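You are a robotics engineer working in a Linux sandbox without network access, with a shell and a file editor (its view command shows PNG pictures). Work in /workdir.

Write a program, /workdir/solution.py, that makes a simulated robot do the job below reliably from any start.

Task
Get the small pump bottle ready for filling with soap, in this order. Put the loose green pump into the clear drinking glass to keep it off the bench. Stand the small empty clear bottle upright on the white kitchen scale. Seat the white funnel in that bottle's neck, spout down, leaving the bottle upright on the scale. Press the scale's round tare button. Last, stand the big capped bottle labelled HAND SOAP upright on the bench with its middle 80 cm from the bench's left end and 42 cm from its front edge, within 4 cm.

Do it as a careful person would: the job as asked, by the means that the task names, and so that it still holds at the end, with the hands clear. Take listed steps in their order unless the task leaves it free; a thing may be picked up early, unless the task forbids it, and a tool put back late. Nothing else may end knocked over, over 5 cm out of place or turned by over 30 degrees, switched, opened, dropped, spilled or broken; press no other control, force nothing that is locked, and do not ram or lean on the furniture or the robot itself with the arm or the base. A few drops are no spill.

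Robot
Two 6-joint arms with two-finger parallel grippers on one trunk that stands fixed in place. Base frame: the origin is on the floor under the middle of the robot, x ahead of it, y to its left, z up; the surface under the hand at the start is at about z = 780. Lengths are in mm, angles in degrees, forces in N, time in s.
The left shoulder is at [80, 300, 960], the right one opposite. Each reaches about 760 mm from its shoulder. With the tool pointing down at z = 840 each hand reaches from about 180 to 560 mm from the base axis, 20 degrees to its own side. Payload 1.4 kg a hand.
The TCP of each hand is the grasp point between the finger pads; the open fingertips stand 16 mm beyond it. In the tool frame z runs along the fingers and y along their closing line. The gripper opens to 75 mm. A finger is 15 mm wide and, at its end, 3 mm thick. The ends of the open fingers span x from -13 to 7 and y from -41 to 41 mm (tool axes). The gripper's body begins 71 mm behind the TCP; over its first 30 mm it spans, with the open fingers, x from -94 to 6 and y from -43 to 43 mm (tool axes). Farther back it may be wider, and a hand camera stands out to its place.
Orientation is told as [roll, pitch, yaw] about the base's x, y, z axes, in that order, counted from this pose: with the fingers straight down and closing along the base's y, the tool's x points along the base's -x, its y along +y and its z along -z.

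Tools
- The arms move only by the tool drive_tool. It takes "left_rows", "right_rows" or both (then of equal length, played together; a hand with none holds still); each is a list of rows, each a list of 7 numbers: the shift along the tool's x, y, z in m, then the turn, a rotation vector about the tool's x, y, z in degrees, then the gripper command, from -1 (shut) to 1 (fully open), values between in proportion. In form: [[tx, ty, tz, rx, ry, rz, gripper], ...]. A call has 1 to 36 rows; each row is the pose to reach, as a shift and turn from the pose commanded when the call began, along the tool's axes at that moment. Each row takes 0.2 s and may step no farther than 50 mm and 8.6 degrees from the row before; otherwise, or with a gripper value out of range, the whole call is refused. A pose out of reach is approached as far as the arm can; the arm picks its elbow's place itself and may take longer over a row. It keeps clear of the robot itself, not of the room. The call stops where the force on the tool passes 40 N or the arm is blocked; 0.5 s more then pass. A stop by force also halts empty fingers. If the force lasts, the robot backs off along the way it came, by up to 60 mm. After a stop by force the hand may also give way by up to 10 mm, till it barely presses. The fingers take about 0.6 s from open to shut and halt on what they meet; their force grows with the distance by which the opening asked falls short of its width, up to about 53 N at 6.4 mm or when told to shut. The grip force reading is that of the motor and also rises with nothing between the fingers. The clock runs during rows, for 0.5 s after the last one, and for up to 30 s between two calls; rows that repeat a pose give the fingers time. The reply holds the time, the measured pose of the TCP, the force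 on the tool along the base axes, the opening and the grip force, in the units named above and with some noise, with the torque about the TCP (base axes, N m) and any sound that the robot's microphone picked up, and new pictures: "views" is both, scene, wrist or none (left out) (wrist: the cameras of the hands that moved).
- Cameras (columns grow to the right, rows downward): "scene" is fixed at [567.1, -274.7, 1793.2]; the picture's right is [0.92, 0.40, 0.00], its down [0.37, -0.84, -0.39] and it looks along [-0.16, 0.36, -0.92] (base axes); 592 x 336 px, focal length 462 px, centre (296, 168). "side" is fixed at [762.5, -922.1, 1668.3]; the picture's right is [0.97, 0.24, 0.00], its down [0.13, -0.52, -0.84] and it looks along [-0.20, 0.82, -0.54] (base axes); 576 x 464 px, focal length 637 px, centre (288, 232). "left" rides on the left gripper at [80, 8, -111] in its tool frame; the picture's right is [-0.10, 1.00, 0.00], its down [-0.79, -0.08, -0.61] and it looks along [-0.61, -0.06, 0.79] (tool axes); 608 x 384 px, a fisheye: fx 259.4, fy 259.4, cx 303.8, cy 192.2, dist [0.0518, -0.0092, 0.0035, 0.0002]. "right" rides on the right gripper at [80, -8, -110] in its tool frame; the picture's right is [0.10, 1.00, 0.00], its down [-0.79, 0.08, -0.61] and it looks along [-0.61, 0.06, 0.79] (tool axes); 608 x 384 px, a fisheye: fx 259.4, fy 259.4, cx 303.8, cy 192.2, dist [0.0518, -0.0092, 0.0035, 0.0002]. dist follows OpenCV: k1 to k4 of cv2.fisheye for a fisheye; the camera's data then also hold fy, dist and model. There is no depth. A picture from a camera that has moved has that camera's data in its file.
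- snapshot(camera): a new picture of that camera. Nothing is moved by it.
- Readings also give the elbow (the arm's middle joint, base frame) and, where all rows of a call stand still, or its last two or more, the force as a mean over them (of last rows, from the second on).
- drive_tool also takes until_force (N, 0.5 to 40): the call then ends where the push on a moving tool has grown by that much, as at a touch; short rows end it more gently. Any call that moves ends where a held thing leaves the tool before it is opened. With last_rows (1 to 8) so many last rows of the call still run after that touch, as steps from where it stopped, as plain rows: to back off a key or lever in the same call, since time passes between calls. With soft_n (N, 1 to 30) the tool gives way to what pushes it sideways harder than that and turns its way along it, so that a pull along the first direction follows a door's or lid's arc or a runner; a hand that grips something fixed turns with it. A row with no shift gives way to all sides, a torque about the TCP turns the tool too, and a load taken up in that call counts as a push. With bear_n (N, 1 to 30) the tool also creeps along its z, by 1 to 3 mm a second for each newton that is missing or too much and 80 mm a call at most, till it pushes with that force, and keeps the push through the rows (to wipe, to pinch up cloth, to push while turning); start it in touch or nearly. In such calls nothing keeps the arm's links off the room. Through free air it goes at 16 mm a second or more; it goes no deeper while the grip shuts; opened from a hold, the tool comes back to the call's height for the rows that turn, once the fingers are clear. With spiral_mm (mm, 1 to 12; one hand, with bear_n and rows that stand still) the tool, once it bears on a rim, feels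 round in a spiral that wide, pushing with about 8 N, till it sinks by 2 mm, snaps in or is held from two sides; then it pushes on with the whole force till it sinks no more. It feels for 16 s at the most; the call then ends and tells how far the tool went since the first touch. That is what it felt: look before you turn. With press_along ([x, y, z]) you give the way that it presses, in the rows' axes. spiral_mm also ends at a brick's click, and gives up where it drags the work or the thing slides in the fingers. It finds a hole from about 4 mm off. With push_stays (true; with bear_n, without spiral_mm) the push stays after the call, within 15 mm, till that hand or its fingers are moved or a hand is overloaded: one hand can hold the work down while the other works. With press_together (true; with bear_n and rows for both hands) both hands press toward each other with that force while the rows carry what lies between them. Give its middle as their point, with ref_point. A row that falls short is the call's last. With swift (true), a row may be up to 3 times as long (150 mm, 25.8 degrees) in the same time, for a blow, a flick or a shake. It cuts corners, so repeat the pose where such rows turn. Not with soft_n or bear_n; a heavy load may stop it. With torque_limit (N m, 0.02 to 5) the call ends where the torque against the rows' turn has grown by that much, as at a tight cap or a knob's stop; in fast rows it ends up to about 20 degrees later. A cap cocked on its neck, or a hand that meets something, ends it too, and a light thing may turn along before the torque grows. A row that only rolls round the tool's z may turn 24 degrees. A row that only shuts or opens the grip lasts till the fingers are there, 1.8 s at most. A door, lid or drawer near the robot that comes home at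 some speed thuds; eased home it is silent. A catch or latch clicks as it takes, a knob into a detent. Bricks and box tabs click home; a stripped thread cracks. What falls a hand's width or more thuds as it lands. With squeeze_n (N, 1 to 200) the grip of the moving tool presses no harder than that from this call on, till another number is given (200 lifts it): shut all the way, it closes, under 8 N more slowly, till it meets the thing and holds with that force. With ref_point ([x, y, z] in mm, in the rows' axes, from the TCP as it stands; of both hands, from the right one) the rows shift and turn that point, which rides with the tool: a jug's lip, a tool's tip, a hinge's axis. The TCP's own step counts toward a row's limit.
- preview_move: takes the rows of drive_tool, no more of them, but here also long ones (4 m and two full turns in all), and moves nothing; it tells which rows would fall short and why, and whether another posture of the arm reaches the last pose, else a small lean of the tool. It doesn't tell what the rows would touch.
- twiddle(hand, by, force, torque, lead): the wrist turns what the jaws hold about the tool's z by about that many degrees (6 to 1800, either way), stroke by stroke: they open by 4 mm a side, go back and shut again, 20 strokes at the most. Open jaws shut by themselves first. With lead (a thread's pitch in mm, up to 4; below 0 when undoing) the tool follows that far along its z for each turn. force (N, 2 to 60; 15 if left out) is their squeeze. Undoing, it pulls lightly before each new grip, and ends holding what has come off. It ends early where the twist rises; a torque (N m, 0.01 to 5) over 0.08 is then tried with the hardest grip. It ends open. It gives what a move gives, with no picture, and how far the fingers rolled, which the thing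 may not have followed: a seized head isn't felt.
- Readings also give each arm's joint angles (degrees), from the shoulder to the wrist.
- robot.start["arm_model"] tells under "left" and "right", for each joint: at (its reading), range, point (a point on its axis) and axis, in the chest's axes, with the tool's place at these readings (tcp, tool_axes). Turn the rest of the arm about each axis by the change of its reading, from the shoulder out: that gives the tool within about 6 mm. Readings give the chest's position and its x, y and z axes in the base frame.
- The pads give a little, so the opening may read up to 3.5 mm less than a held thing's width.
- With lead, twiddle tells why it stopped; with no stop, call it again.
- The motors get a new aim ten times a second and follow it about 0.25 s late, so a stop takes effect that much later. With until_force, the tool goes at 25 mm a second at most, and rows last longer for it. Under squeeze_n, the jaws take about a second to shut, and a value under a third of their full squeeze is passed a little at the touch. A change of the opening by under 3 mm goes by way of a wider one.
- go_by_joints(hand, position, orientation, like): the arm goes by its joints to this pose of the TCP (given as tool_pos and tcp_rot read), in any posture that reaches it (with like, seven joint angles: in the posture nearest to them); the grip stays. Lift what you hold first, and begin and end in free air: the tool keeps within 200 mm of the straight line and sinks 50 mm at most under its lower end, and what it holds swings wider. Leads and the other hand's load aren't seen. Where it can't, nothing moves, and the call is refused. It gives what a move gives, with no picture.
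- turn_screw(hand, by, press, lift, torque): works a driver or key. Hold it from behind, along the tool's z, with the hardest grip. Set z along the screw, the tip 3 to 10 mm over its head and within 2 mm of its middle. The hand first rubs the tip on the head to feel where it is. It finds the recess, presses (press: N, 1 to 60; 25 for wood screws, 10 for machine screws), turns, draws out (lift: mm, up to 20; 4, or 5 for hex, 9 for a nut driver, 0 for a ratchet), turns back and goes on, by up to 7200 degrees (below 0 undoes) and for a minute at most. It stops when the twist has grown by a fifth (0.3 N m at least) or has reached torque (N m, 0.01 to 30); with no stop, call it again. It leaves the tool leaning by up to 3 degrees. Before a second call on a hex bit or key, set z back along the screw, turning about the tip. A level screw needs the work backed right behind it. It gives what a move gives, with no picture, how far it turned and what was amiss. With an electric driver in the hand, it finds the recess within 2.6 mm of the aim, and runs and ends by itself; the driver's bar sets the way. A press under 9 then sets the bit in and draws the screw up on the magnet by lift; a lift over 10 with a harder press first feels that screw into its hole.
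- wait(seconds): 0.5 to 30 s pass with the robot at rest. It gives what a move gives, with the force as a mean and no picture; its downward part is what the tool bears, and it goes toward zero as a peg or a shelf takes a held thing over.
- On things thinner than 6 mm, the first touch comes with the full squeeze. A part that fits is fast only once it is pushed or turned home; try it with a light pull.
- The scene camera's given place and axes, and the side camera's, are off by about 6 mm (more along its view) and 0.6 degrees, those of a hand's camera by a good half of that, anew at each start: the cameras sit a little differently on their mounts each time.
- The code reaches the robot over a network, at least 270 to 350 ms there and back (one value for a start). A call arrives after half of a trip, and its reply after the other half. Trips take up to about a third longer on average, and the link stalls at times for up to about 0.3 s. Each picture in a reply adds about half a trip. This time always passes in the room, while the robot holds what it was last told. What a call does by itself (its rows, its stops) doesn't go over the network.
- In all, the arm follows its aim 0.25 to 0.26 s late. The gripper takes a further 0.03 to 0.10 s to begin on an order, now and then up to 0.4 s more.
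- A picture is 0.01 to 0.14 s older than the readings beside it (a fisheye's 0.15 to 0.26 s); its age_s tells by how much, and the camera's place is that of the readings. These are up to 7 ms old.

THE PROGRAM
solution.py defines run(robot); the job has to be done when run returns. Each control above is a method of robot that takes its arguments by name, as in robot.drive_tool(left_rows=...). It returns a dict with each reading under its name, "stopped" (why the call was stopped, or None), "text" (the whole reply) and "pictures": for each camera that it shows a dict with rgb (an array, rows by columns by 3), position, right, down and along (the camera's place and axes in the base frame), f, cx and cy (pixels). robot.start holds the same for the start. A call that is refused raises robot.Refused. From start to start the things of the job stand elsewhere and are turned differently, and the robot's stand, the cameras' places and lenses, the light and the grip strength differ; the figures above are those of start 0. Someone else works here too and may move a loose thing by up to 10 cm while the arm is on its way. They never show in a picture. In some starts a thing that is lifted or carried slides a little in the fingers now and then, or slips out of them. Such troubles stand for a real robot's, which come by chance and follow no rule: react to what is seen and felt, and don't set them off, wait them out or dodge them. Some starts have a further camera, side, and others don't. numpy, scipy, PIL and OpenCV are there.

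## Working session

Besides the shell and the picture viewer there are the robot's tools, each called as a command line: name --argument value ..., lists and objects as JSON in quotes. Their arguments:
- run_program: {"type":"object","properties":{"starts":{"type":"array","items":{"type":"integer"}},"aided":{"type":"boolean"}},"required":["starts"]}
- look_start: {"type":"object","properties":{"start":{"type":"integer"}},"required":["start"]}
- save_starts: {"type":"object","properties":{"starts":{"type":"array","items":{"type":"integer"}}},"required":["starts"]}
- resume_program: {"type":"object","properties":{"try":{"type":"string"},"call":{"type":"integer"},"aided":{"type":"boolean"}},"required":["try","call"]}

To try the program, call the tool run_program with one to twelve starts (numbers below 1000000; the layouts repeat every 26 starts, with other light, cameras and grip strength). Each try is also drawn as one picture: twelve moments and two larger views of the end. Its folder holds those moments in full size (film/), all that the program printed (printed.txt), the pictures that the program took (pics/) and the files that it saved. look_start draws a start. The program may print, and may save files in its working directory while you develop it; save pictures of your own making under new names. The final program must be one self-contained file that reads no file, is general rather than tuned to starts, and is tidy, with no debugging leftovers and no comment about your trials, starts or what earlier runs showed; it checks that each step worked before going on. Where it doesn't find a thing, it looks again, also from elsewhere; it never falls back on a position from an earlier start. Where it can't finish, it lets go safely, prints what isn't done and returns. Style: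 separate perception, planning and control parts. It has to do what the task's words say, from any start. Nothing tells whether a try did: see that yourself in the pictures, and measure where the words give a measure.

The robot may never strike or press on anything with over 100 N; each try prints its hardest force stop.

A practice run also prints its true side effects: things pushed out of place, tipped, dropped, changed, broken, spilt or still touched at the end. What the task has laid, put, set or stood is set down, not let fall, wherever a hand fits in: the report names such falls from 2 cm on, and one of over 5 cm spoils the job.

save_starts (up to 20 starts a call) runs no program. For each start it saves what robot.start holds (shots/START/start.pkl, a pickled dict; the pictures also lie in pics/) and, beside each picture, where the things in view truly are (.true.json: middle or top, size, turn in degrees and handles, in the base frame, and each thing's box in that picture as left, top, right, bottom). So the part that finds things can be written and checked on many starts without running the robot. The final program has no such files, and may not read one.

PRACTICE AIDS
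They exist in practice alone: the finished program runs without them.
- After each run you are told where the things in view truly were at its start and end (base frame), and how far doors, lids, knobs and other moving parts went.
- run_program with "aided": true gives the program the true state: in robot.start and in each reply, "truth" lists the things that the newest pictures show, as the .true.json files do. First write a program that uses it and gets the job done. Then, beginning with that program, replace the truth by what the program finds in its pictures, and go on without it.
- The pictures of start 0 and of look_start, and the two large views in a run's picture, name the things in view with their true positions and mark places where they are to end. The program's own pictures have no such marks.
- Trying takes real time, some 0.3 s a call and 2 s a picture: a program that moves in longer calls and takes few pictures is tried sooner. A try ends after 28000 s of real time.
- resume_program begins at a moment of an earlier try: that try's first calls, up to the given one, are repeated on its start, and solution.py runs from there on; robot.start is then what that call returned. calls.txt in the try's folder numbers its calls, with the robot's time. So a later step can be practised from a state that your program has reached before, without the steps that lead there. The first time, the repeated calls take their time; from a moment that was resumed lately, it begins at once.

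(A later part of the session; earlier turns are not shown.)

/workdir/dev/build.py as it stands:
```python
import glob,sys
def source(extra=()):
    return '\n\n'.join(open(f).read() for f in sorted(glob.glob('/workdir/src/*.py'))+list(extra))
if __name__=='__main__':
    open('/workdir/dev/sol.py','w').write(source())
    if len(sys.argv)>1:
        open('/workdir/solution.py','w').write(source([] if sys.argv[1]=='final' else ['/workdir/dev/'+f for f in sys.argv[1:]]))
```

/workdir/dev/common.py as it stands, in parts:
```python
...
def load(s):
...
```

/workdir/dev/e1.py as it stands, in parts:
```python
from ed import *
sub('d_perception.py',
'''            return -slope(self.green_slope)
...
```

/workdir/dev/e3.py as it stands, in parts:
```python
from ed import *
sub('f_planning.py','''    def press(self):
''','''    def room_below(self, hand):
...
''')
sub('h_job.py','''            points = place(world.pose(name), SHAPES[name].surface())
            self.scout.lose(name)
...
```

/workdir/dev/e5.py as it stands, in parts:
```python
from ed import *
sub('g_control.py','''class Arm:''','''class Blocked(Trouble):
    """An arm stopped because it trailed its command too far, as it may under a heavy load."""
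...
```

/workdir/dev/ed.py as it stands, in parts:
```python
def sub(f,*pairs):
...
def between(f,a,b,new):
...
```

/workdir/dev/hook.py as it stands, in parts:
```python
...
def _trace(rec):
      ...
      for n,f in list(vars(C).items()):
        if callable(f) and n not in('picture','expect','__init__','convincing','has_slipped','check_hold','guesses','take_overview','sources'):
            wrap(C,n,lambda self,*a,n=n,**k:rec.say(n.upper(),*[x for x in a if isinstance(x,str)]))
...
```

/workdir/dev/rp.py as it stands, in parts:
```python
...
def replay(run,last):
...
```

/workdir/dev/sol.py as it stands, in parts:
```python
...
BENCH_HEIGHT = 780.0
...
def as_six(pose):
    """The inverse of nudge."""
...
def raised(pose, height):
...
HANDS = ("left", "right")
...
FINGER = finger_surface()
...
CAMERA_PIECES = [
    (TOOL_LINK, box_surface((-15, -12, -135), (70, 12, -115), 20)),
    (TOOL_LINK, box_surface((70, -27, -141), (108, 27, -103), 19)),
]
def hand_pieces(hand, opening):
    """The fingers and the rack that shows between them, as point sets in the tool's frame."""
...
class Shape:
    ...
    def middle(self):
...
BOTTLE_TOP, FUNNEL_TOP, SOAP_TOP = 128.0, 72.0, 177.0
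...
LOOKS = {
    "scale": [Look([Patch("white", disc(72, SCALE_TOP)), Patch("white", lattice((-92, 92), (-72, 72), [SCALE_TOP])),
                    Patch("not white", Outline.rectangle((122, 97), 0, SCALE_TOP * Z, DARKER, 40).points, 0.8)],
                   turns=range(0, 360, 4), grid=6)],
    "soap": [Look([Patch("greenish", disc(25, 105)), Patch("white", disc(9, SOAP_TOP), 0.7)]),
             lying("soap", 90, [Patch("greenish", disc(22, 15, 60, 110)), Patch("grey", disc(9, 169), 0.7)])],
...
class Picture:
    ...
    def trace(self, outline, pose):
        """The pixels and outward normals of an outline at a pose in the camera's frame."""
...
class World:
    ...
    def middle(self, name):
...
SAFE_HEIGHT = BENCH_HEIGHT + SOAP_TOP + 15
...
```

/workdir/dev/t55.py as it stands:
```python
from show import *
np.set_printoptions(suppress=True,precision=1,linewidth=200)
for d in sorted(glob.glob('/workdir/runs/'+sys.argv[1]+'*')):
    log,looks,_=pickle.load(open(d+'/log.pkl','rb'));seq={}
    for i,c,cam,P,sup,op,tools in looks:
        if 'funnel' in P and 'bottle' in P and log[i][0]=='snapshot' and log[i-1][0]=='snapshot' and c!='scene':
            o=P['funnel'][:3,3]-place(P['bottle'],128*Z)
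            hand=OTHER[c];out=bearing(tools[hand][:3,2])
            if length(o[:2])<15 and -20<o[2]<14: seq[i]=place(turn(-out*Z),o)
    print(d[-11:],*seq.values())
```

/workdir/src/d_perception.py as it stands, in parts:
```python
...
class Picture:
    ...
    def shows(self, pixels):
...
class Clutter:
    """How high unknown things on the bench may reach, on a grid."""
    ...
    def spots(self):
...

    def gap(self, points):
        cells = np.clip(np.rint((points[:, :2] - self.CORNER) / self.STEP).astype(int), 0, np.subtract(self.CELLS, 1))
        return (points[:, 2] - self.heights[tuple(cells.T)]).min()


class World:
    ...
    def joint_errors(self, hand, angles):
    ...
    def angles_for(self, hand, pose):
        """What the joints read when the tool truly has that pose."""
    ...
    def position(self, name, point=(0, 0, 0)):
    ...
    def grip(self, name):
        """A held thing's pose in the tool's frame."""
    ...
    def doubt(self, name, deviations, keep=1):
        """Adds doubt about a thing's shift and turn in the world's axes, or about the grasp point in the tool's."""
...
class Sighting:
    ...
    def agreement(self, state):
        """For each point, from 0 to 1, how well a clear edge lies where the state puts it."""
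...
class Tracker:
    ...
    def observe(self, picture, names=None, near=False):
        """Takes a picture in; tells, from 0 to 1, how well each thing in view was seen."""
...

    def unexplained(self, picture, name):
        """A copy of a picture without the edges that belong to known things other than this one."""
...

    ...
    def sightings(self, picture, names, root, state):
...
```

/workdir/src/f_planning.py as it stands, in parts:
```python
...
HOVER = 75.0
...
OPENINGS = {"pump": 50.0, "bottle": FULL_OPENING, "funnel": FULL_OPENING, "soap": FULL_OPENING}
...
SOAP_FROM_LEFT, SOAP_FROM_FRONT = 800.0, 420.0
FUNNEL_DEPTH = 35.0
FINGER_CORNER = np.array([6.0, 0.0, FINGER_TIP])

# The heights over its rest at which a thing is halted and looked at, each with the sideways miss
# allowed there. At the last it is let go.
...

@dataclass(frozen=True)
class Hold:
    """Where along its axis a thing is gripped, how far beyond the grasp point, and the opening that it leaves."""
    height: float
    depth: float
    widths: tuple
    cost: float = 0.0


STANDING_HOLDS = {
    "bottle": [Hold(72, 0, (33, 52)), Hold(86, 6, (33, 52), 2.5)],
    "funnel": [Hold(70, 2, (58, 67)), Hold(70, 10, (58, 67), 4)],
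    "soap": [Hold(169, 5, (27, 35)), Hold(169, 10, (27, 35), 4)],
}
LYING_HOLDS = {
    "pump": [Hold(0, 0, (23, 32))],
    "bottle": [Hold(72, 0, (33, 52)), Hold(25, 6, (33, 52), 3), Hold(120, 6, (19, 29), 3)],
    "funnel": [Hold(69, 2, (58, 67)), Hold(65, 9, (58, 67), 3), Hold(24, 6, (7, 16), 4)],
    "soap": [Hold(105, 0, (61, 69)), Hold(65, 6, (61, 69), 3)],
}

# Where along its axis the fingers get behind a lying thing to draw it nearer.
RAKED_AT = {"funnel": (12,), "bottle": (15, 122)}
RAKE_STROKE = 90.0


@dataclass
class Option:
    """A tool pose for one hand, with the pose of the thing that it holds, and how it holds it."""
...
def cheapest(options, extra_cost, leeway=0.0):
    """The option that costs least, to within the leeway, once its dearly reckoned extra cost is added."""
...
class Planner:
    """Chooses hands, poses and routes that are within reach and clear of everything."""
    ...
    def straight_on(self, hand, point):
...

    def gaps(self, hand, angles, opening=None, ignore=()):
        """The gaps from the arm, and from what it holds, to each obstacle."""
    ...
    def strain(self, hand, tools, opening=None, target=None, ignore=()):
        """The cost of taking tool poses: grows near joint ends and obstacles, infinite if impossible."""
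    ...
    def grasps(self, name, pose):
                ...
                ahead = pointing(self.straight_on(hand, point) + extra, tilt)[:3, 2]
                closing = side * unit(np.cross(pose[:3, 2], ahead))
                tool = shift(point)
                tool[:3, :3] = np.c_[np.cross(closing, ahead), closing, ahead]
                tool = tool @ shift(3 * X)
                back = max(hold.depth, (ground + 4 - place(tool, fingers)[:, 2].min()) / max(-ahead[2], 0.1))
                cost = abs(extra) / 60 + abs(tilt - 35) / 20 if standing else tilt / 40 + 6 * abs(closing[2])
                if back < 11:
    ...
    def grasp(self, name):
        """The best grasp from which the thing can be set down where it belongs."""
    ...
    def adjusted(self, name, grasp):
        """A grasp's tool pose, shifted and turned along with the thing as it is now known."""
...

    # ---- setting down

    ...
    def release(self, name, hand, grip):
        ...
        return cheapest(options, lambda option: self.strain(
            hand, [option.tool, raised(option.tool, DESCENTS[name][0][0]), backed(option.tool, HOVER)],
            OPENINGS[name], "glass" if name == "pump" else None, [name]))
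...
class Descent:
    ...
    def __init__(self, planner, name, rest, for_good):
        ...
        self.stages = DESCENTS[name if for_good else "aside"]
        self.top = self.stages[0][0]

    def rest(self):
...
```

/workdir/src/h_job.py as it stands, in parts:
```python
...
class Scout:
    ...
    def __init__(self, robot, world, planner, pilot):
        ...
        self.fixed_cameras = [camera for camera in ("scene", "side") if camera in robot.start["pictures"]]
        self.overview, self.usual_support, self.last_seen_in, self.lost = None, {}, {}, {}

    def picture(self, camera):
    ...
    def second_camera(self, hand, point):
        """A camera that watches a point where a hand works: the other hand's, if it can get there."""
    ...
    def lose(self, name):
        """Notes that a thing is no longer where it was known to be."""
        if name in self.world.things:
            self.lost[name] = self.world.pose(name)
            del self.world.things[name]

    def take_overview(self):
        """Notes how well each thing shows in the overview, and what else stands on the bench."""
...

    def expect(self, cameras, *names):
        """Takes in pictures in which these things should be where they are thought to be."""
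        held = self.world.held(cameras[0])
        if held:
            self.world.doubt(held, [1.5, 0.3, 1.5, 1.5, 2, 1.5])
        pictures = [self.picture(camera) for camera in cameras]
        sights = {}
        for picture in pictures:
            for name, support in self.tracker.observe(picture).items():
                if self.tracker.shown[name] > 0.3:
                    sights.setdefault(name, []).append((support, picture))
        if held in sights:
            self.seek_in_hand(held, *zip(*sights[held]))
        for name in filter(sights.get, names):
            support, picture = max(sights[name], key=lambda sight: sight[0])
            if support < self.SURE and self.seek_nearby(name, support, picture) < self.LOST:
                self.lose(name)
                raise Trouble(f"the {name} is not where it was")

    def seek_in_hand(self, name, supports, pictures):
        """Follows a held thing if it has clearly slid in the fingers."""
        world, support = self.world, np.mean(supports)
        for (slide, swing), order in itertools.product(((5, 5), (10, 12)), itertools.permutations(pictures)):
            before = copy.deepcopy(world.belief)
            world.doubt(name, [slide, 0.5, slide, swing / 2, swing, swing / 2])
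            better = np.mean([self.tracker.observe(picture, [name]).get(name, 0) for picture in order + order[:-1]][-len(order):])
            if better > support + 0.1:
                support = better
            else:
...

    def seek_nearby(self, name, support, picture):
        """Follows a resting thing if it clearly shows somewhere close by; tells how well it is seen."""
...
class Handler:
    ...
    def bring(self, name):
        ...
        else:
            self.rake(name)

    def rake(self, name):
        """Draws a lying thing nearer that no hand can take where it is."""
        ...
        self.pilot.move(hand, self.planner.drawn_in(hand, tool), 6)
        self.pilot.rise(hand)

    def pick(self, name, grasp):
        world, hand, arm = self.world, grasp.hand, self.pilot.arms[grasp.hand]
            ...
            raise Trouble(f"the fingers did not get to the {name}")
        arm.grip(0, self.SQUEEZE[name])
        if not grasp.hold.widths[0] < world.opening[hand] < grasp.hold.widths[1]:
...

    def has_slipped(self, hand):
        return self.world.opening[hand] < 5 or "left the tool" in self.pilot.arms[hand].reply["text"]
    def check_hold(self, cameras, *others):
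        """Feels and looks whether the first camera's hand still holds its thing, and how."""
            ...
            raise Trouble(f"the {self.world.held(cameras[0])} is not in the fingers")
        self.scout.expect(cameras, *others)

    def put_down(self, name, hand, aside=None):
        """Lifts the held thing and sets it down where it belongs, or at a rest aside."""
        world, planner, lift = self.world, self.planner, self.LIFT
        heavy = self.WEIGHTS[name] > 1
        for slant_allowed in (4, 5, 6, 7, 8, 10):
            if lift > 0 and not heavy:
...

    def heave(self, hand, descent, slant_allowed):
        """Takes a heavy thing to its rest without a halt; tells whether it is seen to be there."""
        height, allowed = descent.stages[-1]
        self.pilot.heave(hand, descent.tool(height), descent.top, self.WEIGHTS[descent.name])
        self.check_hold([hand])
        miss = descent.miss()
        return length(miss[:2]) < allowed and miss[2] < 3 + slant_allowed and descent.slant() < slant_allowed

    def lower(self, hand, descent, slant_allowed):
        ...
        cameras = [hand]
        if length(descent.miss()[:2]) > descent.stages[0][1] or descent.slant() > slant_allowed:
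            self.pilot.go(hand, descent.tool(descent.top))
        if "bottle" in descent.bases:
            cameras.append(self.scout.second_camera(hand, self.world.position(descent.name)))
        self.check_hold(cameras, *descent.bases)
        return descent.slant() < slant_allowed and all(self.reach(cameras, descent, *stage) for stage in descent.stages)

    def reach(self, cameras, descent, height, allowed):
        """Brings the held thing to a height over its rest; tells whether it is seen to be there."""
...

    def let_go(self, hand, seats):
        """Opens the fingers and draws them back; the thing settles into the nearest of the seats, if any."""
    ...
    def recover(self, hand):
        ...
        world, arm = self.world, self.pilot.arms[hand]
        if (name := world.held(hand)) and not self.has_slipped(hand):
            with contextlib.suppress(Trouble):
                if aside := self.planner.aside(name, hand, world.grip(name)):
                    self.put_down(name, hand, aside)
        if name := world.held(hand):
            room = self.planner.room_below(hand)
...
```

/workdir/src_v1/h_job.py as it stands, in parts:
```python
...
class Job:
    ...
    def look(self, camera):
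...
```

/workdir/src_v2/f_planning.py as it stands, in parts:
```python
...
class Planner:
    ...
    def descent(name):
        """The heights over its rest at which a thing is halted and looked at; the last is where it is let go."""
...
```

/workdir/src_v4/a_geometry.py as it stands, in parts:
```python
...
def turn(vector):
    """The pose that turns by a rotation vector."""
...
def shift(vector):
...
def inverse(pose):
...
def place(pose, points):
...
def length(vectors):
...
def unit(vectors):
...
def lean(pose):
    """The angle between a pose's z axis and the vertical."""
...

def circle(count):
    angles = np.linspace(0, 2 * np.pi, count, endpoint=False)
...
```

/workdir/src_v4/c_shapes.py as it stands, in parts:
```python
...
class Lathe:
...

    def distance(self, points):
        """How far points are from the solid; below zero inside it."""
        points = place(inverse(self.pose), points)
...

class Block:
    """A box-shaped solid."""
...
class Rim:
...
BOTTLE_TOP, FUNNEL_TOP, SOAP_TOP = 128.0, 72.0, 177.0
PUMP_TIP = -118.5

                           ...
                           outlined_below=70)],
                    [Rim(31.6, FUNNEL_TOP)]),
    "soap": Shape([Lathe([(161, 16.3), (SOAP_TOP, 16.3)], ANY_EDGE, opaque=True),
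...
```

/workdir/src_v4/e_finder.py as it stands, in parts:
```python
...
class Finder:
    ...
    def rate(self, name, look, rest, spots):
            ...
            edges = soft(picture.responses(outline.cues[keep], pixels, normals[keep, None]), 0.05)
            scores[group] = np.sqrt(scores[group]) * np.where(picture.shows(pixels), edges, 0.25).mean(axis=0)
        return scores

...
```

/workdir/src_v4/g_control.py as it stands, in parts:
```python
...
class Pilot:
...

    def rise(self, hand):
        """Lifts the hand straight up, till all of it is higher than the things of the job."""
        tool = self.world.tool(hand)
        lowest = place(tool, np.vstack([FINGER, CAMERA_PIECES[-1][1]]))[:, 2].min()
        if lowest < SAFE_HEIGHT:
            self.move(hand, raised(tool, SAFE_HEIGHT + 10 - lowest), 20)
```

```bash
cd /workdir/dev; export OMP_NUM_THREADS=1; cp -r ../src ../src_v5; cat > e4.py <<'EOF'
from ed import *
sub('a_geometry.py','''def circle(count):''','''def aimed(point, ahead, closing):
    """The tool pose at a point with its fingers along ahead, closing as nearly as they can along closing."""
    across = unit(np.cross(closing, ahead))
    pose = shift(point)
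    pose[:3, :3] = np.c_[across, np.cross(ahead, across), ahead]
    return pose


def circle(count):''')
between('c_shapes.py','''    def distance(self, points):
        """How far points are from the solid''','class Block','''    def offsets(self, points):
        """How far points lie outside the solid's side, and beyond its ends."""
        points = place(inverse(self.pose), points)
        height = points[..., 2]
        return (length(points[..., :2]) - np.interp(height, self.heights, self.radii),
                np.maximum(self.heights[0] - height, height - self.heights[-1]))

    def distance(self, points):
        """How far points are from the solid; below zero inside it."""
        out, over = self.offsets(points)
        return np.where((out > 0) & (over > 0), np.hypot(out, over), np.maximum(out, over))

    def wall_distance(self, points):
        """How far points are from the side, as if the solid were hollow and open."""
        out, over = self.offsets(points)
        return np.hypot(out, np.maximum(over, 0))


''')
sub('c_shapes.py','PUMP_TIP = -118.5','FUNNEL_RIM = 31.6\nPUMP_TIP = -118.5','Rim(31.6,','Rim(FUNNEL_RIM,')
sub('f_planning.py','''
# Where along its axis the fingers get behind a lying thing to draw it nearer.
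RAKED_AT = {"funnel": (12,), "bottle": (15, 122)}
RAKE_STROKE = 90.0
''','','''FUNNEL_DEPTH = 35.0
''','''FUNNEL_DEPTH = 35.0
TOW_OPENING, TOW_STROKE = 40.0, 120.0
''','''                closing = side * unit(np.cross(pose[:3, 2], ahead))
                tool = shift(point)
                tool[:3, :3] = np.c_[np.cross(closing, ahead), closing, ahead]
                tool = tool @ shift(3 * X)
''','''                tool = aimed(point, ahead, side * np.cross(pose[:3, 2], ahead)) @ shift(3 * X)
''','abs(closing[2])','abs(tool[2, 1])')
between('f_planning.py','    def rake(self, name):','    # ---- setting down','''    def pinch(self, name):
        """The best pose to pinch the top of a lying funnel's rim, which a hand can do from farther off."""
        pose, options = self.world.pose(name), []
        if name != "funnel" or not 20 < lean(pose) < 110:
            return None
        up = unit(Z - pose[2, 2] * pose[:3, 2])
        point = place(pose, FUNNEL_TOP * Z) + FUNNEL_RIM * up
        fingers = np.vstack(hand_pieces("right", TOW_OPENING)[:2])
        for hand, tilt, extra, side in itertools.product(HANDS, range(40, 86, 5), range(-90, 91, 10), (1, -1)):
            ahead = pointing(self.straight_on(hand, point) + extra, tilt)[:3, 2]
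            tool = aimed(point, ahead, side * up) @ shift((6, 0, -3))
            head_on = -ahead @ pose[:3, 2]
            if head_on > 0.5 and SHAPES[name].solids[0].wall_distance(place(inverse(pose) @ tool, fingers)).min() > 5:
                options.append(Option(10 * (1 - head_on) + abs(extra) / 60, hand, tool, pose))

        def extra_cost(option):
            end = self.towed(option.hand, option.tool)
            tools = [option.tool, backed(option.tool, HOVER), end, backed(end, HOVER / 2)]
            return self.strain(option.hand, tools, TOW_OPENING, None, [name])

        return cheapest(options, extra_cost)

    def towed(self, hand, tool):
        """Where a stroke from a pose toward the hand's shoulder ends."""
        return shift(place(turn(self.straight_on(hand, tool[:3, 3]) * Z), -TOW_STROKE * X)) @ tool

''')
between('f_planning.py','# The heights over its rest','@dataclass(frozen=True)\nclass Hold','''
@dataclass(frozen=True)
class Stage:
    """A height over its rest at which a thing is halted and looked at, and the sideways miss allowed there."""
    height: float
    allowed: float
    in_neck: bool = False


DESCENTS = {
    "pump": [Stage(GLASS_TOP - GLASS_FLOOR + 20, 8), Stage(45, 14), Stage(1, 16)],
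    "bottle": [Stage(22, 10), Stage(-3, 14)],
    "funnel": [Stage(FUNNEL_DEPTH + 20, 6), Stage(FUNNEL_DEPTH + 8, 1.2), Stage(FUNNEL_DEPTH - 10, 6, in_neck=True),
               Stage(1, 7)],
    "soap": [Stage(25, 14), Stage(-4, 18)],
    "aside": [Stage(20, 16), Stage(-3, 20)],
}


''')
sub('f_planning.py','DESCENTS[name][0][0]','DESCENTS[name][0].height','self.top = self.stages[0][0]','self.top = self.stages[0].height',
'''    def gaps(self, hand''','''    def dipped(self, hand, depth):
        """The joint angles that lower a held thing's foot a little with the least turning of the joints."""
        world, held = self.world, self.world.held(hand)
        angles, foot = world.angles[hand], place(world.grip(held), SHAPES[held].foot())
        levers = world.chains[hand].levers(angles + world.joint_errors(hand, angles), foot)
        return angles - depth * np.linalg.pinv(levers) @ Z

    def gaps(self, hand''')
sub('g_control.py','''    def heave(self''','''    def dip(self, hand, depth):
        """Lowers a held thing a little; it sways less than in a straight move, in which joints offset each other."""
        self.arms[hand].follow(Leg([self.planner.dipped(hand, depth)], 6))

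    def heave(self''')
between('h_job.py','    def rake(self','        arm.grip(0, self.SQUEEZE[name])','''    def tow(self, name):
        """Draws a thing nearer that no hand can take where it lies."""
        pinch = self.planner.pinch(name)
        if not pinch:
            raise Trouble(f"no hand can take the {name} where it is")
        hand, arm = pinch.hand, self.pilot.arms[pinch.hand]
        self.approach(name, pinch, TOW_OPENING)
        self.scout.lose(name)
        try:
            arm.grip(0, self.SQUEEZE[name])
            self.pilot.move(hand, self.planner.towed(hand, self.world.tool(hand)), 8)
        finally:
            arm.grip(TOW_OPENING)
            self.pilot.move(hand, backed(self.world.tool(hand), HOVER / 2))

    def approach(self, name, grasp, opening):
        """Brings the open fingers round a thing in steps, each aimed by a new look."""
        world, hand = self.world, grasp.hand
        self.pilot.arms[hand].opening = opening
        distances = [120, HOVER, 35, 0]
        if self.planner.strain(hand, [backed(grasp.tool, distances[0])], opening, name) > 4:
            del distances[0]
        self.pilot.go(hand, backed(grasp.tool, distances[0]))
        for distance in distances[1:] + [0]:
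            world.doubt(name, [1, 1, 0, 0, 0, 1])
            self.scout.expect([hand], name)
            tool = backed(self.planner.adjusted(name, grasp), distance)
            if length(place(tool, distance * Z) - grasp.tool[:3, 3]) > 20:
                raise Trouble(f"the {name} has moved")
            if length((tool - world.tool(hand))[:3, 3] * (1, 1, 0.5)) > 2:
                self.pilot.move(hand, tool, within=np.inf if distance > 50 else 2.5 if distance else 1.5)
        if length((tool - world.tool(hand))[:3, 3]) > 9:
            raise Trouble(f"the fingers did not get to the {name}")

    def pick(self, name, grasp):
        world, hand, arm = self.world, grasp.hand, self.pilot.arms[grasp.hand]
        self.approach(name, grasp, OPENINGS[name])
''')
sub('h_job.py','self.rake(name)','self.tow(name)',
'''        height, allowed = descent.stages[-1]
        self.pilot.heave(hand, descent.tool(height),''','''        stage = descent.stages[-1]
        self.pilot.heave(hand, descent.tool(stage.height),''','length(miss[:2]) < allowed and miss[2] < 3','length(miss[:2]) < stage.allowed and miss[2] < 3',
'descent.stages[0][1]','descent.stages[0].allowed','descent, *stage)','descent, stage)')
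between('h_job.py','    def reach(self','    def let_go','''    def reach(self, cameras, descent, stage):
        """Brings the held thing to a stage of its descent; tells whether it is seen to be there."""
        hand, first, last = cameras[0], stage is descent.stages[0], stage is descent.stages[-1]
        if stage.in_neck:
            self.pilot.dip(hand, descent.miss()[2] - stage.height)
            self.check_hold(cameras, *descent.bases)
            return length(descent.miss()[:2]) < stage.allowed and descent.miss()[2] < FUNNEL_DEPTH - 3
        for repeat in range(4):
            if last:
                self.pilot.move(hand, descent.tool(stage.height - 3 * repeat), 4, load=0)
            elif repeat or not first:
                self.pilot.move(hand, descent.tool(stage.height), 6, stage.allowed if stage.allowed < 3 else np.inf)
            if repeat or not first:
                self.check_hold(cameras, *descent.bases)
            miss = descent.miss()
            if length(miss[:2]) < stage.allowed + repeat / 3 and (miss[2] < 7 or not last):
                return True
            if length(miss[:2]) > stage.allowed + (20 if first else 6):
                break
        return False

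''')
between('h_job.py','    def seek_in_hand','    def seek_nearby','''    def seek_in_hand(self, name, pictures):
        """Follows a held thing if it has clearly slid in the fingers: more of its outline must then lie on edges."""
        world = self.world
        share, count = self.tracker.on_edges(pictures, name)
        for (slide, swing), order in itertools.product(((5, 5), (10, 12)), itertools.permutations(pictures)):
            before = copy.deepcopy(world.belief)
            world.doubt(name, [slide, 0.5, slide, swing / 2, swing, swing / 2])
            for picture in order:
                self.tracker.observe(picture, [name])
            new_share, new_count = self.tracker.on_edges(pictures, name)
            if new_share > share + 0.1 and new_count > 1.1 * count:
                share, count = new_share, new_count
            else:
                world.belief = before

''')
sub('h_job.py','self.seek_in_hand(held, *zip(*sights[held]))','self.seek_in_hand(held, [picture for _, picture in sights[held]])')
sub('d_perception.py','''    def unexplained(self''','''    def on_edges(self, pictures, name):
        """The share, and the number, of the points of a thing's outline that lie on edges in the pictures."""
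        root = 0 * self.world.belief.covariance
        state = np.zeros(len(root))
        agreements = [sighting.agreement(state) for picture in pictures
                      for sighting in self.sightings(picture, [name], root, state).values()]
        return sum(map(np.mean, agreements)) / len(pictures), sum(map(np.sum, agreements))

    def unexplained(self''')
sub('e_finder.py','''            scores[group] = np.sqrt(scores[group]) * np.where(picture.shows(pixels), edges, 0.25).mean(axis=0)
''','''            edges = np.where(picture.shows(pixels), edges, 0.25)
            scores[group] = np.sqrt(scores[group]) * edges.sum(axis=0) / max(len(edges), 1)
''')
EOF
python e4.py; python build.py; cat > t58.py <<'EOF'
from rp import *
for f in ('w23.pkl','w41.pkl'):
    w=pickle.load(open(f,'rb'));pl=Planner(w)
    t=time.time();p=pl.pinch('funnel');print(p and (p.cost,p.hand,180-lean(p.tool),w.angles_for(p.hand,p.tool),p.tool[:3,3],-p.tool[:3,2]@p.thing[:3,2]),time.time()-t)
for n in ('soap','bottle','glass','pump'): del w.things[n]
w.clutter=Clutter()
for r in (640,680,720,750):
    row=[]
    for b in range(0,181,30):
        w.rest('funnel',shift((80+r,-300,780))@turn(b*Z)@SHAPES['funnel'].resting(turn(67*Y)),1)
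        p=pl.pinch('funnel');row.append(p and round(float(p.cost),1))
    print(r,row)
EOF
python t58.py
```

```text
(np.float64(2.953984591354219), 'right', np.float64(74.99999999999999), array([ 31.3,  78.4,  31.2,   3.5,  50.4, -56.7]), array([687.8, -93.8, 839.8]), np.float64(0.7792263720639463)) 0.48940515518188477
(np.float64(3.2365151270336248), 'right', np.float64(70.0), array([ 29.5,  75. ,  35.6,   0.9,  15.5, -67.4]), array([720.1, -23.5, 839.5]), np.float64(0.6930151539633042)) 0.6627748012542725
640 [None, None, None, 4.2, 1.3, 0.5, 0.0]
680 [None, None, None, None, 1.9, 0.5, 0.0]
720 [None, None, None, None, 3.6, 0.6, 0.0]
750 [None, None, None, None, None, 0.9, 0.4]
```

```bash
cd /workdir/dev; export OMP_NUM_THREADS=1; sed -i 's/^_RESUME=.*/_RESUME=("025_start41",85)/' hook.py; python build.py hook.py; python -c "
from rp import *
j=replay('025_start41',85);print(j.world.middle('funnel'))
j=replay('025_start47',31);print(as_six(j.world.grip('pump')))"
```

```text
Trouble: the funnel is not where it was
[737.5 -28.6 796.4]
[ -0.3   0.4   2.9  45.9 -68.1 -56. ]
```

resume_program --try "025_start41" --call 85 --aided true

```text
start 41: the program ran to its end; ended at 497 s after 131 calls; force stops 0; side effects: none; picture: runs/026_start41/film.png
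truly, at the start (base frame, mm): green pump middle [420.0, 15.0, 794.0], turned 0.0 degrees; tumbler middle [340.0, 84.0, 826.0], turned -66.0 degrees; clear bottle middle [551.0, 105.0, 844.0], turned -169.0 degrees; kitchen scale pan top [498.0, 280.0, 798.0], turned -90.0 degrees; small funnel middle [662.0, 16.0, 816.0], turned 166.0 degrees; kitchen scale tare button middle [394.0, 225.0, 799.0], slid to -0.0 (shut 0.0, open 2.0); soap refill bottle middle [715.0, 112.0, 868.0], turned -84.0 degrees; bench top [730.0, 0.0, 780.0], turned -90.0 degrees; kitchen scale middle [480.0, 280.0, 789.0], turned -90.0 degrees; mug middle [570.0, -340.0, 827.0], turned -115.0 degrees; mug middle [550.0, -490.0, 827.0], turned -75.0 degrees; green pump head middle [415.0, -70.0, 792.0], slid to -0.0 (shut 0.0, open 11.0); refill bottle cap middle [715.0, 112.0, 950.0], turned -84.0 degrees; teaspoon middle [760.0, -330.0, 787.0], turned -6.0 degrees; face cloth middle [651.0, 599.0, 783.0], its own corners [[488.0, 749.0, 783.0], [501.0, 447.0, 783.0], [805.0, 455.0, 783.0], [791.0, 757.0, 783.0]], 100% lying open; night light middle [562.0, -666.0, 800.0], turned 110.0 degrees
truly, at the end (base frame, mm): green pump middle [343.0, 77.0, 844.0], turned 30.0 degrees; tumbler middle [340.0, 84.0, 826.0], turned -66.0 degrees; clear bottle middle [499.0, 284.0, 862.0], turned -161.0 degrees; kitchen scale pan top [498.0, 280.0, 798.0], turned -90.0 degrees; small funnel middle [499.0, 284.0, 930.0], turned 84.0 degrees; kitchen scale tare button middle [394.0, 225.0, 799.0], slid to -0.0 (shut 0.0, open 2.0); soap refill bottle middle [647.0, 7.0, 868.0], turned -96.0 degrees; bench top [730.0, 0.0, 780.0], turned -90.0 degrees
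truly, parts that move: kitchen scale tare button slides from 0 (shut) to 2 (open) mm: -0 at the start, -0 to 2 on the way, -0 at the end; green pump head slides from 0 (shut) to 11 (open) mm: -0 at the start, -0 to -0 on the way, -0 at the end; kettle switch turns from 0 (shut) to 14 (open) degrees: 0 at the start, 0 to 0 on the way, 0 at the end; kettle lid turns from 0 (shut) to 82 (open) degrees: -0 at the start, -0 to -0 on the way, -0 at the end
Trouble: the funnel is not where it was
217 calls; cpu 54; ['80']
```

```bash
cd /workdir/dev; ./trs 026_start41 85 200 130 | grep -v "look\|find" | awk '$1<104 || !/move|true/' ; python t55.py 026; python show.py all 026_start41 87 91 94
```

```text
 85 CHOOSE funnel
 85 BRING funnel
 85 plan grasp funnel None
 85 TOW funnel
 85 APPROACH funnel
 86 move right t 219.6 [609.9 -50.2 878.8] err [-0.3 -0.7 -1.7] F [-0.8 -1.8 1.7] w 40.0
 88 move right t 222.6 [650.3 -40.1 865. ] err [-0.9 -0.1 -0.4] F [-4.3 -3. 0.9] w 40.0
 90 move right t 225.7 [687.4 -32.2 851.9] err [-0.3 0.2 0.2] F [-5.5 -1.9 2.2] w 40.0
 92 move right t 228.6 [719.1 -24. 840.2] err [-0.1 0.8 0.5] F [-8. -3.8 2.1] w 40.0
 93 LOSE funnel
 94 true small funnel [734, -33, 799] -> [742, -36, 801]
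 94 grip (0, 12) w 3.0 13.0
 95 true small funnel [742, -36, 801] -> [632, -87, 801]
 95 move right t 237.9 [610.7 -71.3 842.1] err [ 0.6 -0.6 0.4] F [ 3.6 1.2 -1.4] w 3.0
 96 true small funnel [632, -87, 801] -> [639, -81, 799]
 96 grip (40,) w 40.0 0.1
 97 move right t 242.2 [577. -80.7 853.5] err [ 0.3 -0.3 -1.1] F [ 3.6 1.3 -2.8] w 40.0
 98 move right t 248.7 [ 77.9 -532.9 1051.2] err [ 0.5 -0.1 0.2] F [ 1.2 -2.3 2.4] w 40.0
 99 LOCATE funnel
100 move right t 256.3 [ 524.4 -120.2 989.2] err [-1.8 0.2 -0.6] F [-5.2 -3.5 -2.8] w 40.0
101 CHOOSE funnel
101 BRING funnel
101 plan grasp funnel None
101 PICK funnel
101 APPROACH funnel
102 move right t 269.6 [543. -21.1 908.9] err [0.6 1.5 0.9] F [1.7 2.7 1.3] w 75.1
110 grip (0, 12) w 63.6 13.3
111 PUT_DOWN funnel right
117 LET_GO right
118 grip (75,) w 75.1 0.1
123 BRING funnel
123 plan grasp funnel ('right', 2.5, 'tilt', 30)
123 PICK funnel
123 APPROACH funnel
132 grip (0, 12) w 63.6 14.0
133 PUT_DOWN funnel right
137 SECOND_CAMERA right
153 SEEK_NEARBY bottle
159 LET_GO right
160 grip (75,) w 75.1 0.0
167 TARE
167 plan press ('left', 0.2, 'tilt', 35)
181 TEXT None ['heard: click']
185 BRING soap
185 plan grasp soap ('left', 1.5, 'tilt', 65)
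185 PICK soap
185 APPROACH soap
026_start41 [-1.8 -1.8  5.8] [-2.7  0.4  8. ] [-1.1  0.1  8.2] [ -0.9  -0.9 -12.5]
```

View /workdir/view/a.png

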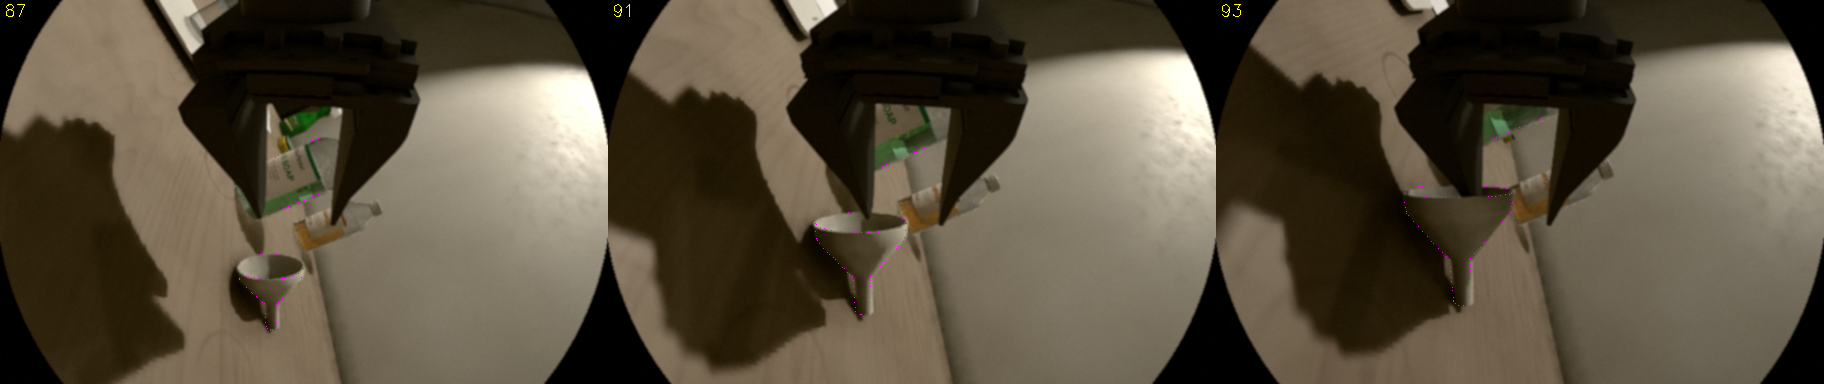

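```bash
cd /workdir/dev; ./trs 021_start33 11 32 150 | grep -v "true green"
```

```text
 11 move left t 40.1 [ 74.5 526.6 1055.9] err [-2.2 0.3 2. ] F [0.1 1.3 2.3] w 75.0
 12 look scene 0 fro0.95 sca0.83 soa0.65 pum0.81 fun0.88 gla0.93 bot0.73 end0.84
 12 look scene 0 fro0.95 sca0.83 soa0.65 pum0.81 fun0.88 gla0.93 bot0.72 end0.84
 12 BRING pump
 12 plan grasp pump ('right', 0.3, 'tilt', 0)
 12 PICK pump
 13 true tumbler [378, -98, 826] -> [414, -51, 826]
 13 move right t 45.8 [ 467.5 -175.3 921.6] err [-2.3 2.6 1.6] F [-4.5 -1.2 -0.7] w 50.0
 14 true tumbler [414, -51, 826] -> [430, -29, 826]
 14 look right [-0.6 1.8 2.7] fro0.94 pum0.74 fun0.84 gla0.17
 15 move right t 48.9 [ 466.7 -178.4 874.1] err [-2.2 0.2 -1.1] F [-3.1 -0.2 0.6] w 50.0
 16 look right [-0.8 1.8 -0.3] fro0.87 pum0.71 fun0.84 gla0.11
 17 move right t 51.9 [ 468.3 -180.3 835. ] err [-0.3 -0.6 -0.4] F [0.8 0.5 0.5] w 50.0
 18 look right [-0.5 0.2 -0.1] fro0.92 pum0.62 fun0.87 gla0.11
 19 move right t 54.9 [ 468.8 -178.2 801.6] err [0.6 0.7 0.5] F [-0.9 0.1 2.1] w 50.0
 20 look right [ 0. -1. 0.] fro0.84 pum0.66 fun0.85
 21 grip (0, 30) w 27.9 26.4
 22 look right [ 0.2 0. -0.1] fro0.83 pum0.65 fun0.84 grip [ 0.1 -1. 0.4 49.9 -76.4 -50.9]
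 22 PUT_DOWN pump right
 23 move right t 60.7 [ 466.4 -180.7 820.9] err [-0. -0.1 -0.4] F [-0.1 -0.4 -2.5] w 27.9
 24 look right [-0.1 -0.1 -0.7] fro0.90 pum0.66 fun0.89 gla0.15 grip [ 1.2 -1.2 -0.4 49.8 -76.5 -51.2]
 26 move right t 74.2 [404.9 -70.8 996.1] err [-0.5 0.4 0. ] F [2.5 2.3 0.1] w 27.9
 27 look right [ 0.5 -1.7 -2.8] sca0.80 soa0.61 pum0.64 fun0.89 bot0.60 end0.94 grip [ -0.2 -0.7 0.6 49.7 -78.7 -51.8]
 28 move right t 78.4 [404.5 -73.7 944.5] err [-0.2 -0. 1.3] F [0.3 1.1 2.5] w 27.9
 29 look right [-0.4 1.2 0.2] sca0.65 soa0.60 pum0.66 fun0.84 gla0.24 bot0.59 end0.90 grip [ -0.4 -0.3 1.2 50.2 -79. -52. ]
 29 SEEK_NEARBY glass
 29 find glass right 0.30[431. -23.] 0.30[492. 45.] 0.24[492. -8.] 0.23[463. 52.]
 29 look right [ 0.3 0.1 -0.3] gla0.80 grip [ -0.4 -0.3 1.2 50.2 -79. -52. ]
 30 move right t 82.3 [404.6 -73. 996.2] err [ 0.1 -0.4 -0.3] F [-0.6 -0.3 -2.3] w 27.9
 31 look right [-0.6 0.2 -0.4] sca0.83 soa0.63 pum0.70 fun0.90 gla0.95 bot0.60 end0.97 grip [ -0.9 -0.3 1.5 50.9 -78.7 -52. ]
 32 move right t 86.7 [455.9 -5.2 995.1] err [-0.4 -0.3 -0.2] F [0.4 0. 2.1] w 27.9
```

```bash
cd /workdir/dev; cat > t59.py <<'EOF'
import glob,re,collections
for f in sorted(glob.glob('/workdir/runs/02[015]*/trace.txt')):
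    step=None;al=collections.defaultdict(list)
    for l in open(f):
        if ' PICK' in l: step=l.split()[2]
        if ' grip (' in l or 'TROUBLE' in l: step=None
        if step and ' look ' in l:
            for n,v in re.findall(r'(sca|soa|pum|fun|gla|bot)([0-9.]+)',l):
                if float(v)<.28 and n!=step[:3]: al[step[:3]+':'+n].append(float(v))
    if al: print(f.split('/')[-2],dict(al))
EOF
python t59.py
```

```text
020_start18 {'soa:bot': [0.04]}
020_start3 {'bot:pum': [0.03], 'fun:sca': [0.27]}
021_start30 {'bot:pum': [0.0]}
021_start33 {'pum:gla': [0.17, 0.11, 0.11]}
021_start36 {'pum:bot': [0.22, 0.2, 0.22, 0.17]}
```

```bash
cd /workdir/dev; export OMP_NUM_THREADS=1; cat > e5.py <<'EOF'
from ed import *
between('h_job.py','    def expect(self','    def seek_in_hand','''    def expect(self, cameras, *names):
        """Looks, expecting these things where they are thought to be; tells how well each thing in view is seen."""
        held = self.world.held(cameras[0])
        if held:
            self.world.doubt(held, [1.5, 0.3, 1.5, 1.5, 2, 1.5])
        sights = {}
        for picture in [self.picture(camera) for camera in cameras]:
            for name, support in self.tracker.observe(picture).items():
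                if self.tracker.shown[name] > 0.3 and name in LOOKS:
                    sights.setdefault(name, {})[picture] = support
        if held in sights:
            self.seek_in_hand(held, list(sights[held]))
        supports = {name: max(sight.values()) for name, sight in sights.items()}
        for name in filter(sights.get, names):
            picture = max(sights[name], key=sights[name].get)
            if supports[name] < self.SURE and self.seek_nearby(name, supports[name], picture) < self.LOST:
                self.lose(name)
                raise Trouble(f"the {name} is not where it was")
        return supports

    def watch(self, hand, name):
        """Looks at a thing on the way to it; if another one does not show, that is once a reason to stop."""
        for other, support in self.expect([hand], name).items():
            if other != name and support < self.LOST and (name, other) not in self.missed:
                self.missed.add((name, other))
                raise Trouble(f"the {other} may have moved")

''')
sub('h_job.py','''        self.overview, self.usual_support, self.last_seen_in, self.lost = None, {}, {}, {}
''','''        self.overview, self.usual_support, self.last_seen_in = None, {}, {}
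        self.lost, self.missed = {}, set()
''','''        """Notes that a thing is no longer where it was known to be."""''','''        """Notes that a thing is no longer where it was known to be, but may be anywhere around."""''',
'''            del self.world.things[name]

    def take_overview''','''            self.world.clutter.mark(self.world.middle(name), 140, BENCH_HEIGHT + BOTTLE_TOP)
            del self.world.things[name]

    def take_overview''',
'''            self.scout.expect([hand], name)
            tool = backed(self.planner.adjusted''','''            self.scout.watch(hand, name)
            tool = backed(self.planner.adjusted''',
'''        if "bottle" in descent.bases:
            cameras.append(self.scout.second_camera(hand, self.world.position(descent.name)))
        self.check_hold(cameras, *descent.bases)
''','''        in_view = self.check_hold(cameras)
        if "bottle" in descent.bases or not set(descent.bases) <= set(in_view):
            foot = self.world.position(descent.name, SHAPES[descent.name].foot())
            cameras.append(self.scout.second_camera(hand, foot))
        if descent.bases:
            self.check_hold(cameras, *descent.bases)
''','''        self.scout.expect(cameras, *others)
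''','''        return self.scout.expect(cameras, *others)
''','''        heavy = self.WEIGHTS[name] > 1
''','''        heavy = self.is_heavy(name)
''','''    def has_slipped(self''','''    def is_heavy(self, name):
        return self.WEIGHTS[name] > 1

    def has_slipped(self''','''        if (name := world.held(hand)) and not self.has_slipped(hand):''','''        if (name := world.held(hand)) and not self.is_heavy(name) and not self.has_slipped(hand):''',
'''                    self.put_down(name, hand, aside)
''','''                    self.pilot.rise(hand)
                    self.put_down(name, hand, aside)
''')
sub('d_perception.py','''    def gap(self, points):
''','''    def mark(self, middle, radius, top):
        near = length(self.spots()[:, :2] - middle[:2]) < radius
        self.heights = np.maximum(self.heights, top * near.reshape(self.CELLS))

    def gap(self, points):
''')
between('g_control.py','    def rise(self',None,'''    def rise(self, hand):
        """Lifts the hand straight up, till it and what it holds are higher than the things of the job."""
        tool = self.world.tool(hand)
        lowest = place(tool, np.vstack([FINGER, CAMERA_PIECES[-1][1]]))[:, 2].min()
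        if held := self.world.held(hand):
            lowest = min(lowest, self.world.position(held, SHAPES[held].foot())[2])
        if lowest < SAFE_HEIGHT:
            self.move(hand, raised(tool, SAFE_HEIGHT + 10 - lowest), 20)
''')
EOF
python e5.py; sed -i "s/'sources'):/'sources','watch','is_heavy'):/" hook.py; python build.py hook.py; python -c "import sol"; grep -n "def has_slipped" -B3 -A10 ../src/h_job.py
```

```text
320-    def is_heavy(self, name):
321-        return self.WEIGHTS[name] > 1
322-
323:    def has_slipped(self, hand):
324-        return self.world.opening[hand] < 5 or "left the tool" in self.pilot.arms[hand].reply["text"]
325-
326-    def check_hold(self, cameras, *others):
327-        """Feels and looks whether the first camera's hand still holds its thing, and how."""
328-        if self.has_slipped(cameras[0]):
329-            raise Trouble(f"the {self.world.held(cameras[0])} is not in the fingers")
330-        return self.scout.expect(cameras, *others)
331-
332-    def put_down(self, name, hand, aside=None):
333-        """Lifts the held thing and sets it down where it belongs, or at a rest aside."""
```

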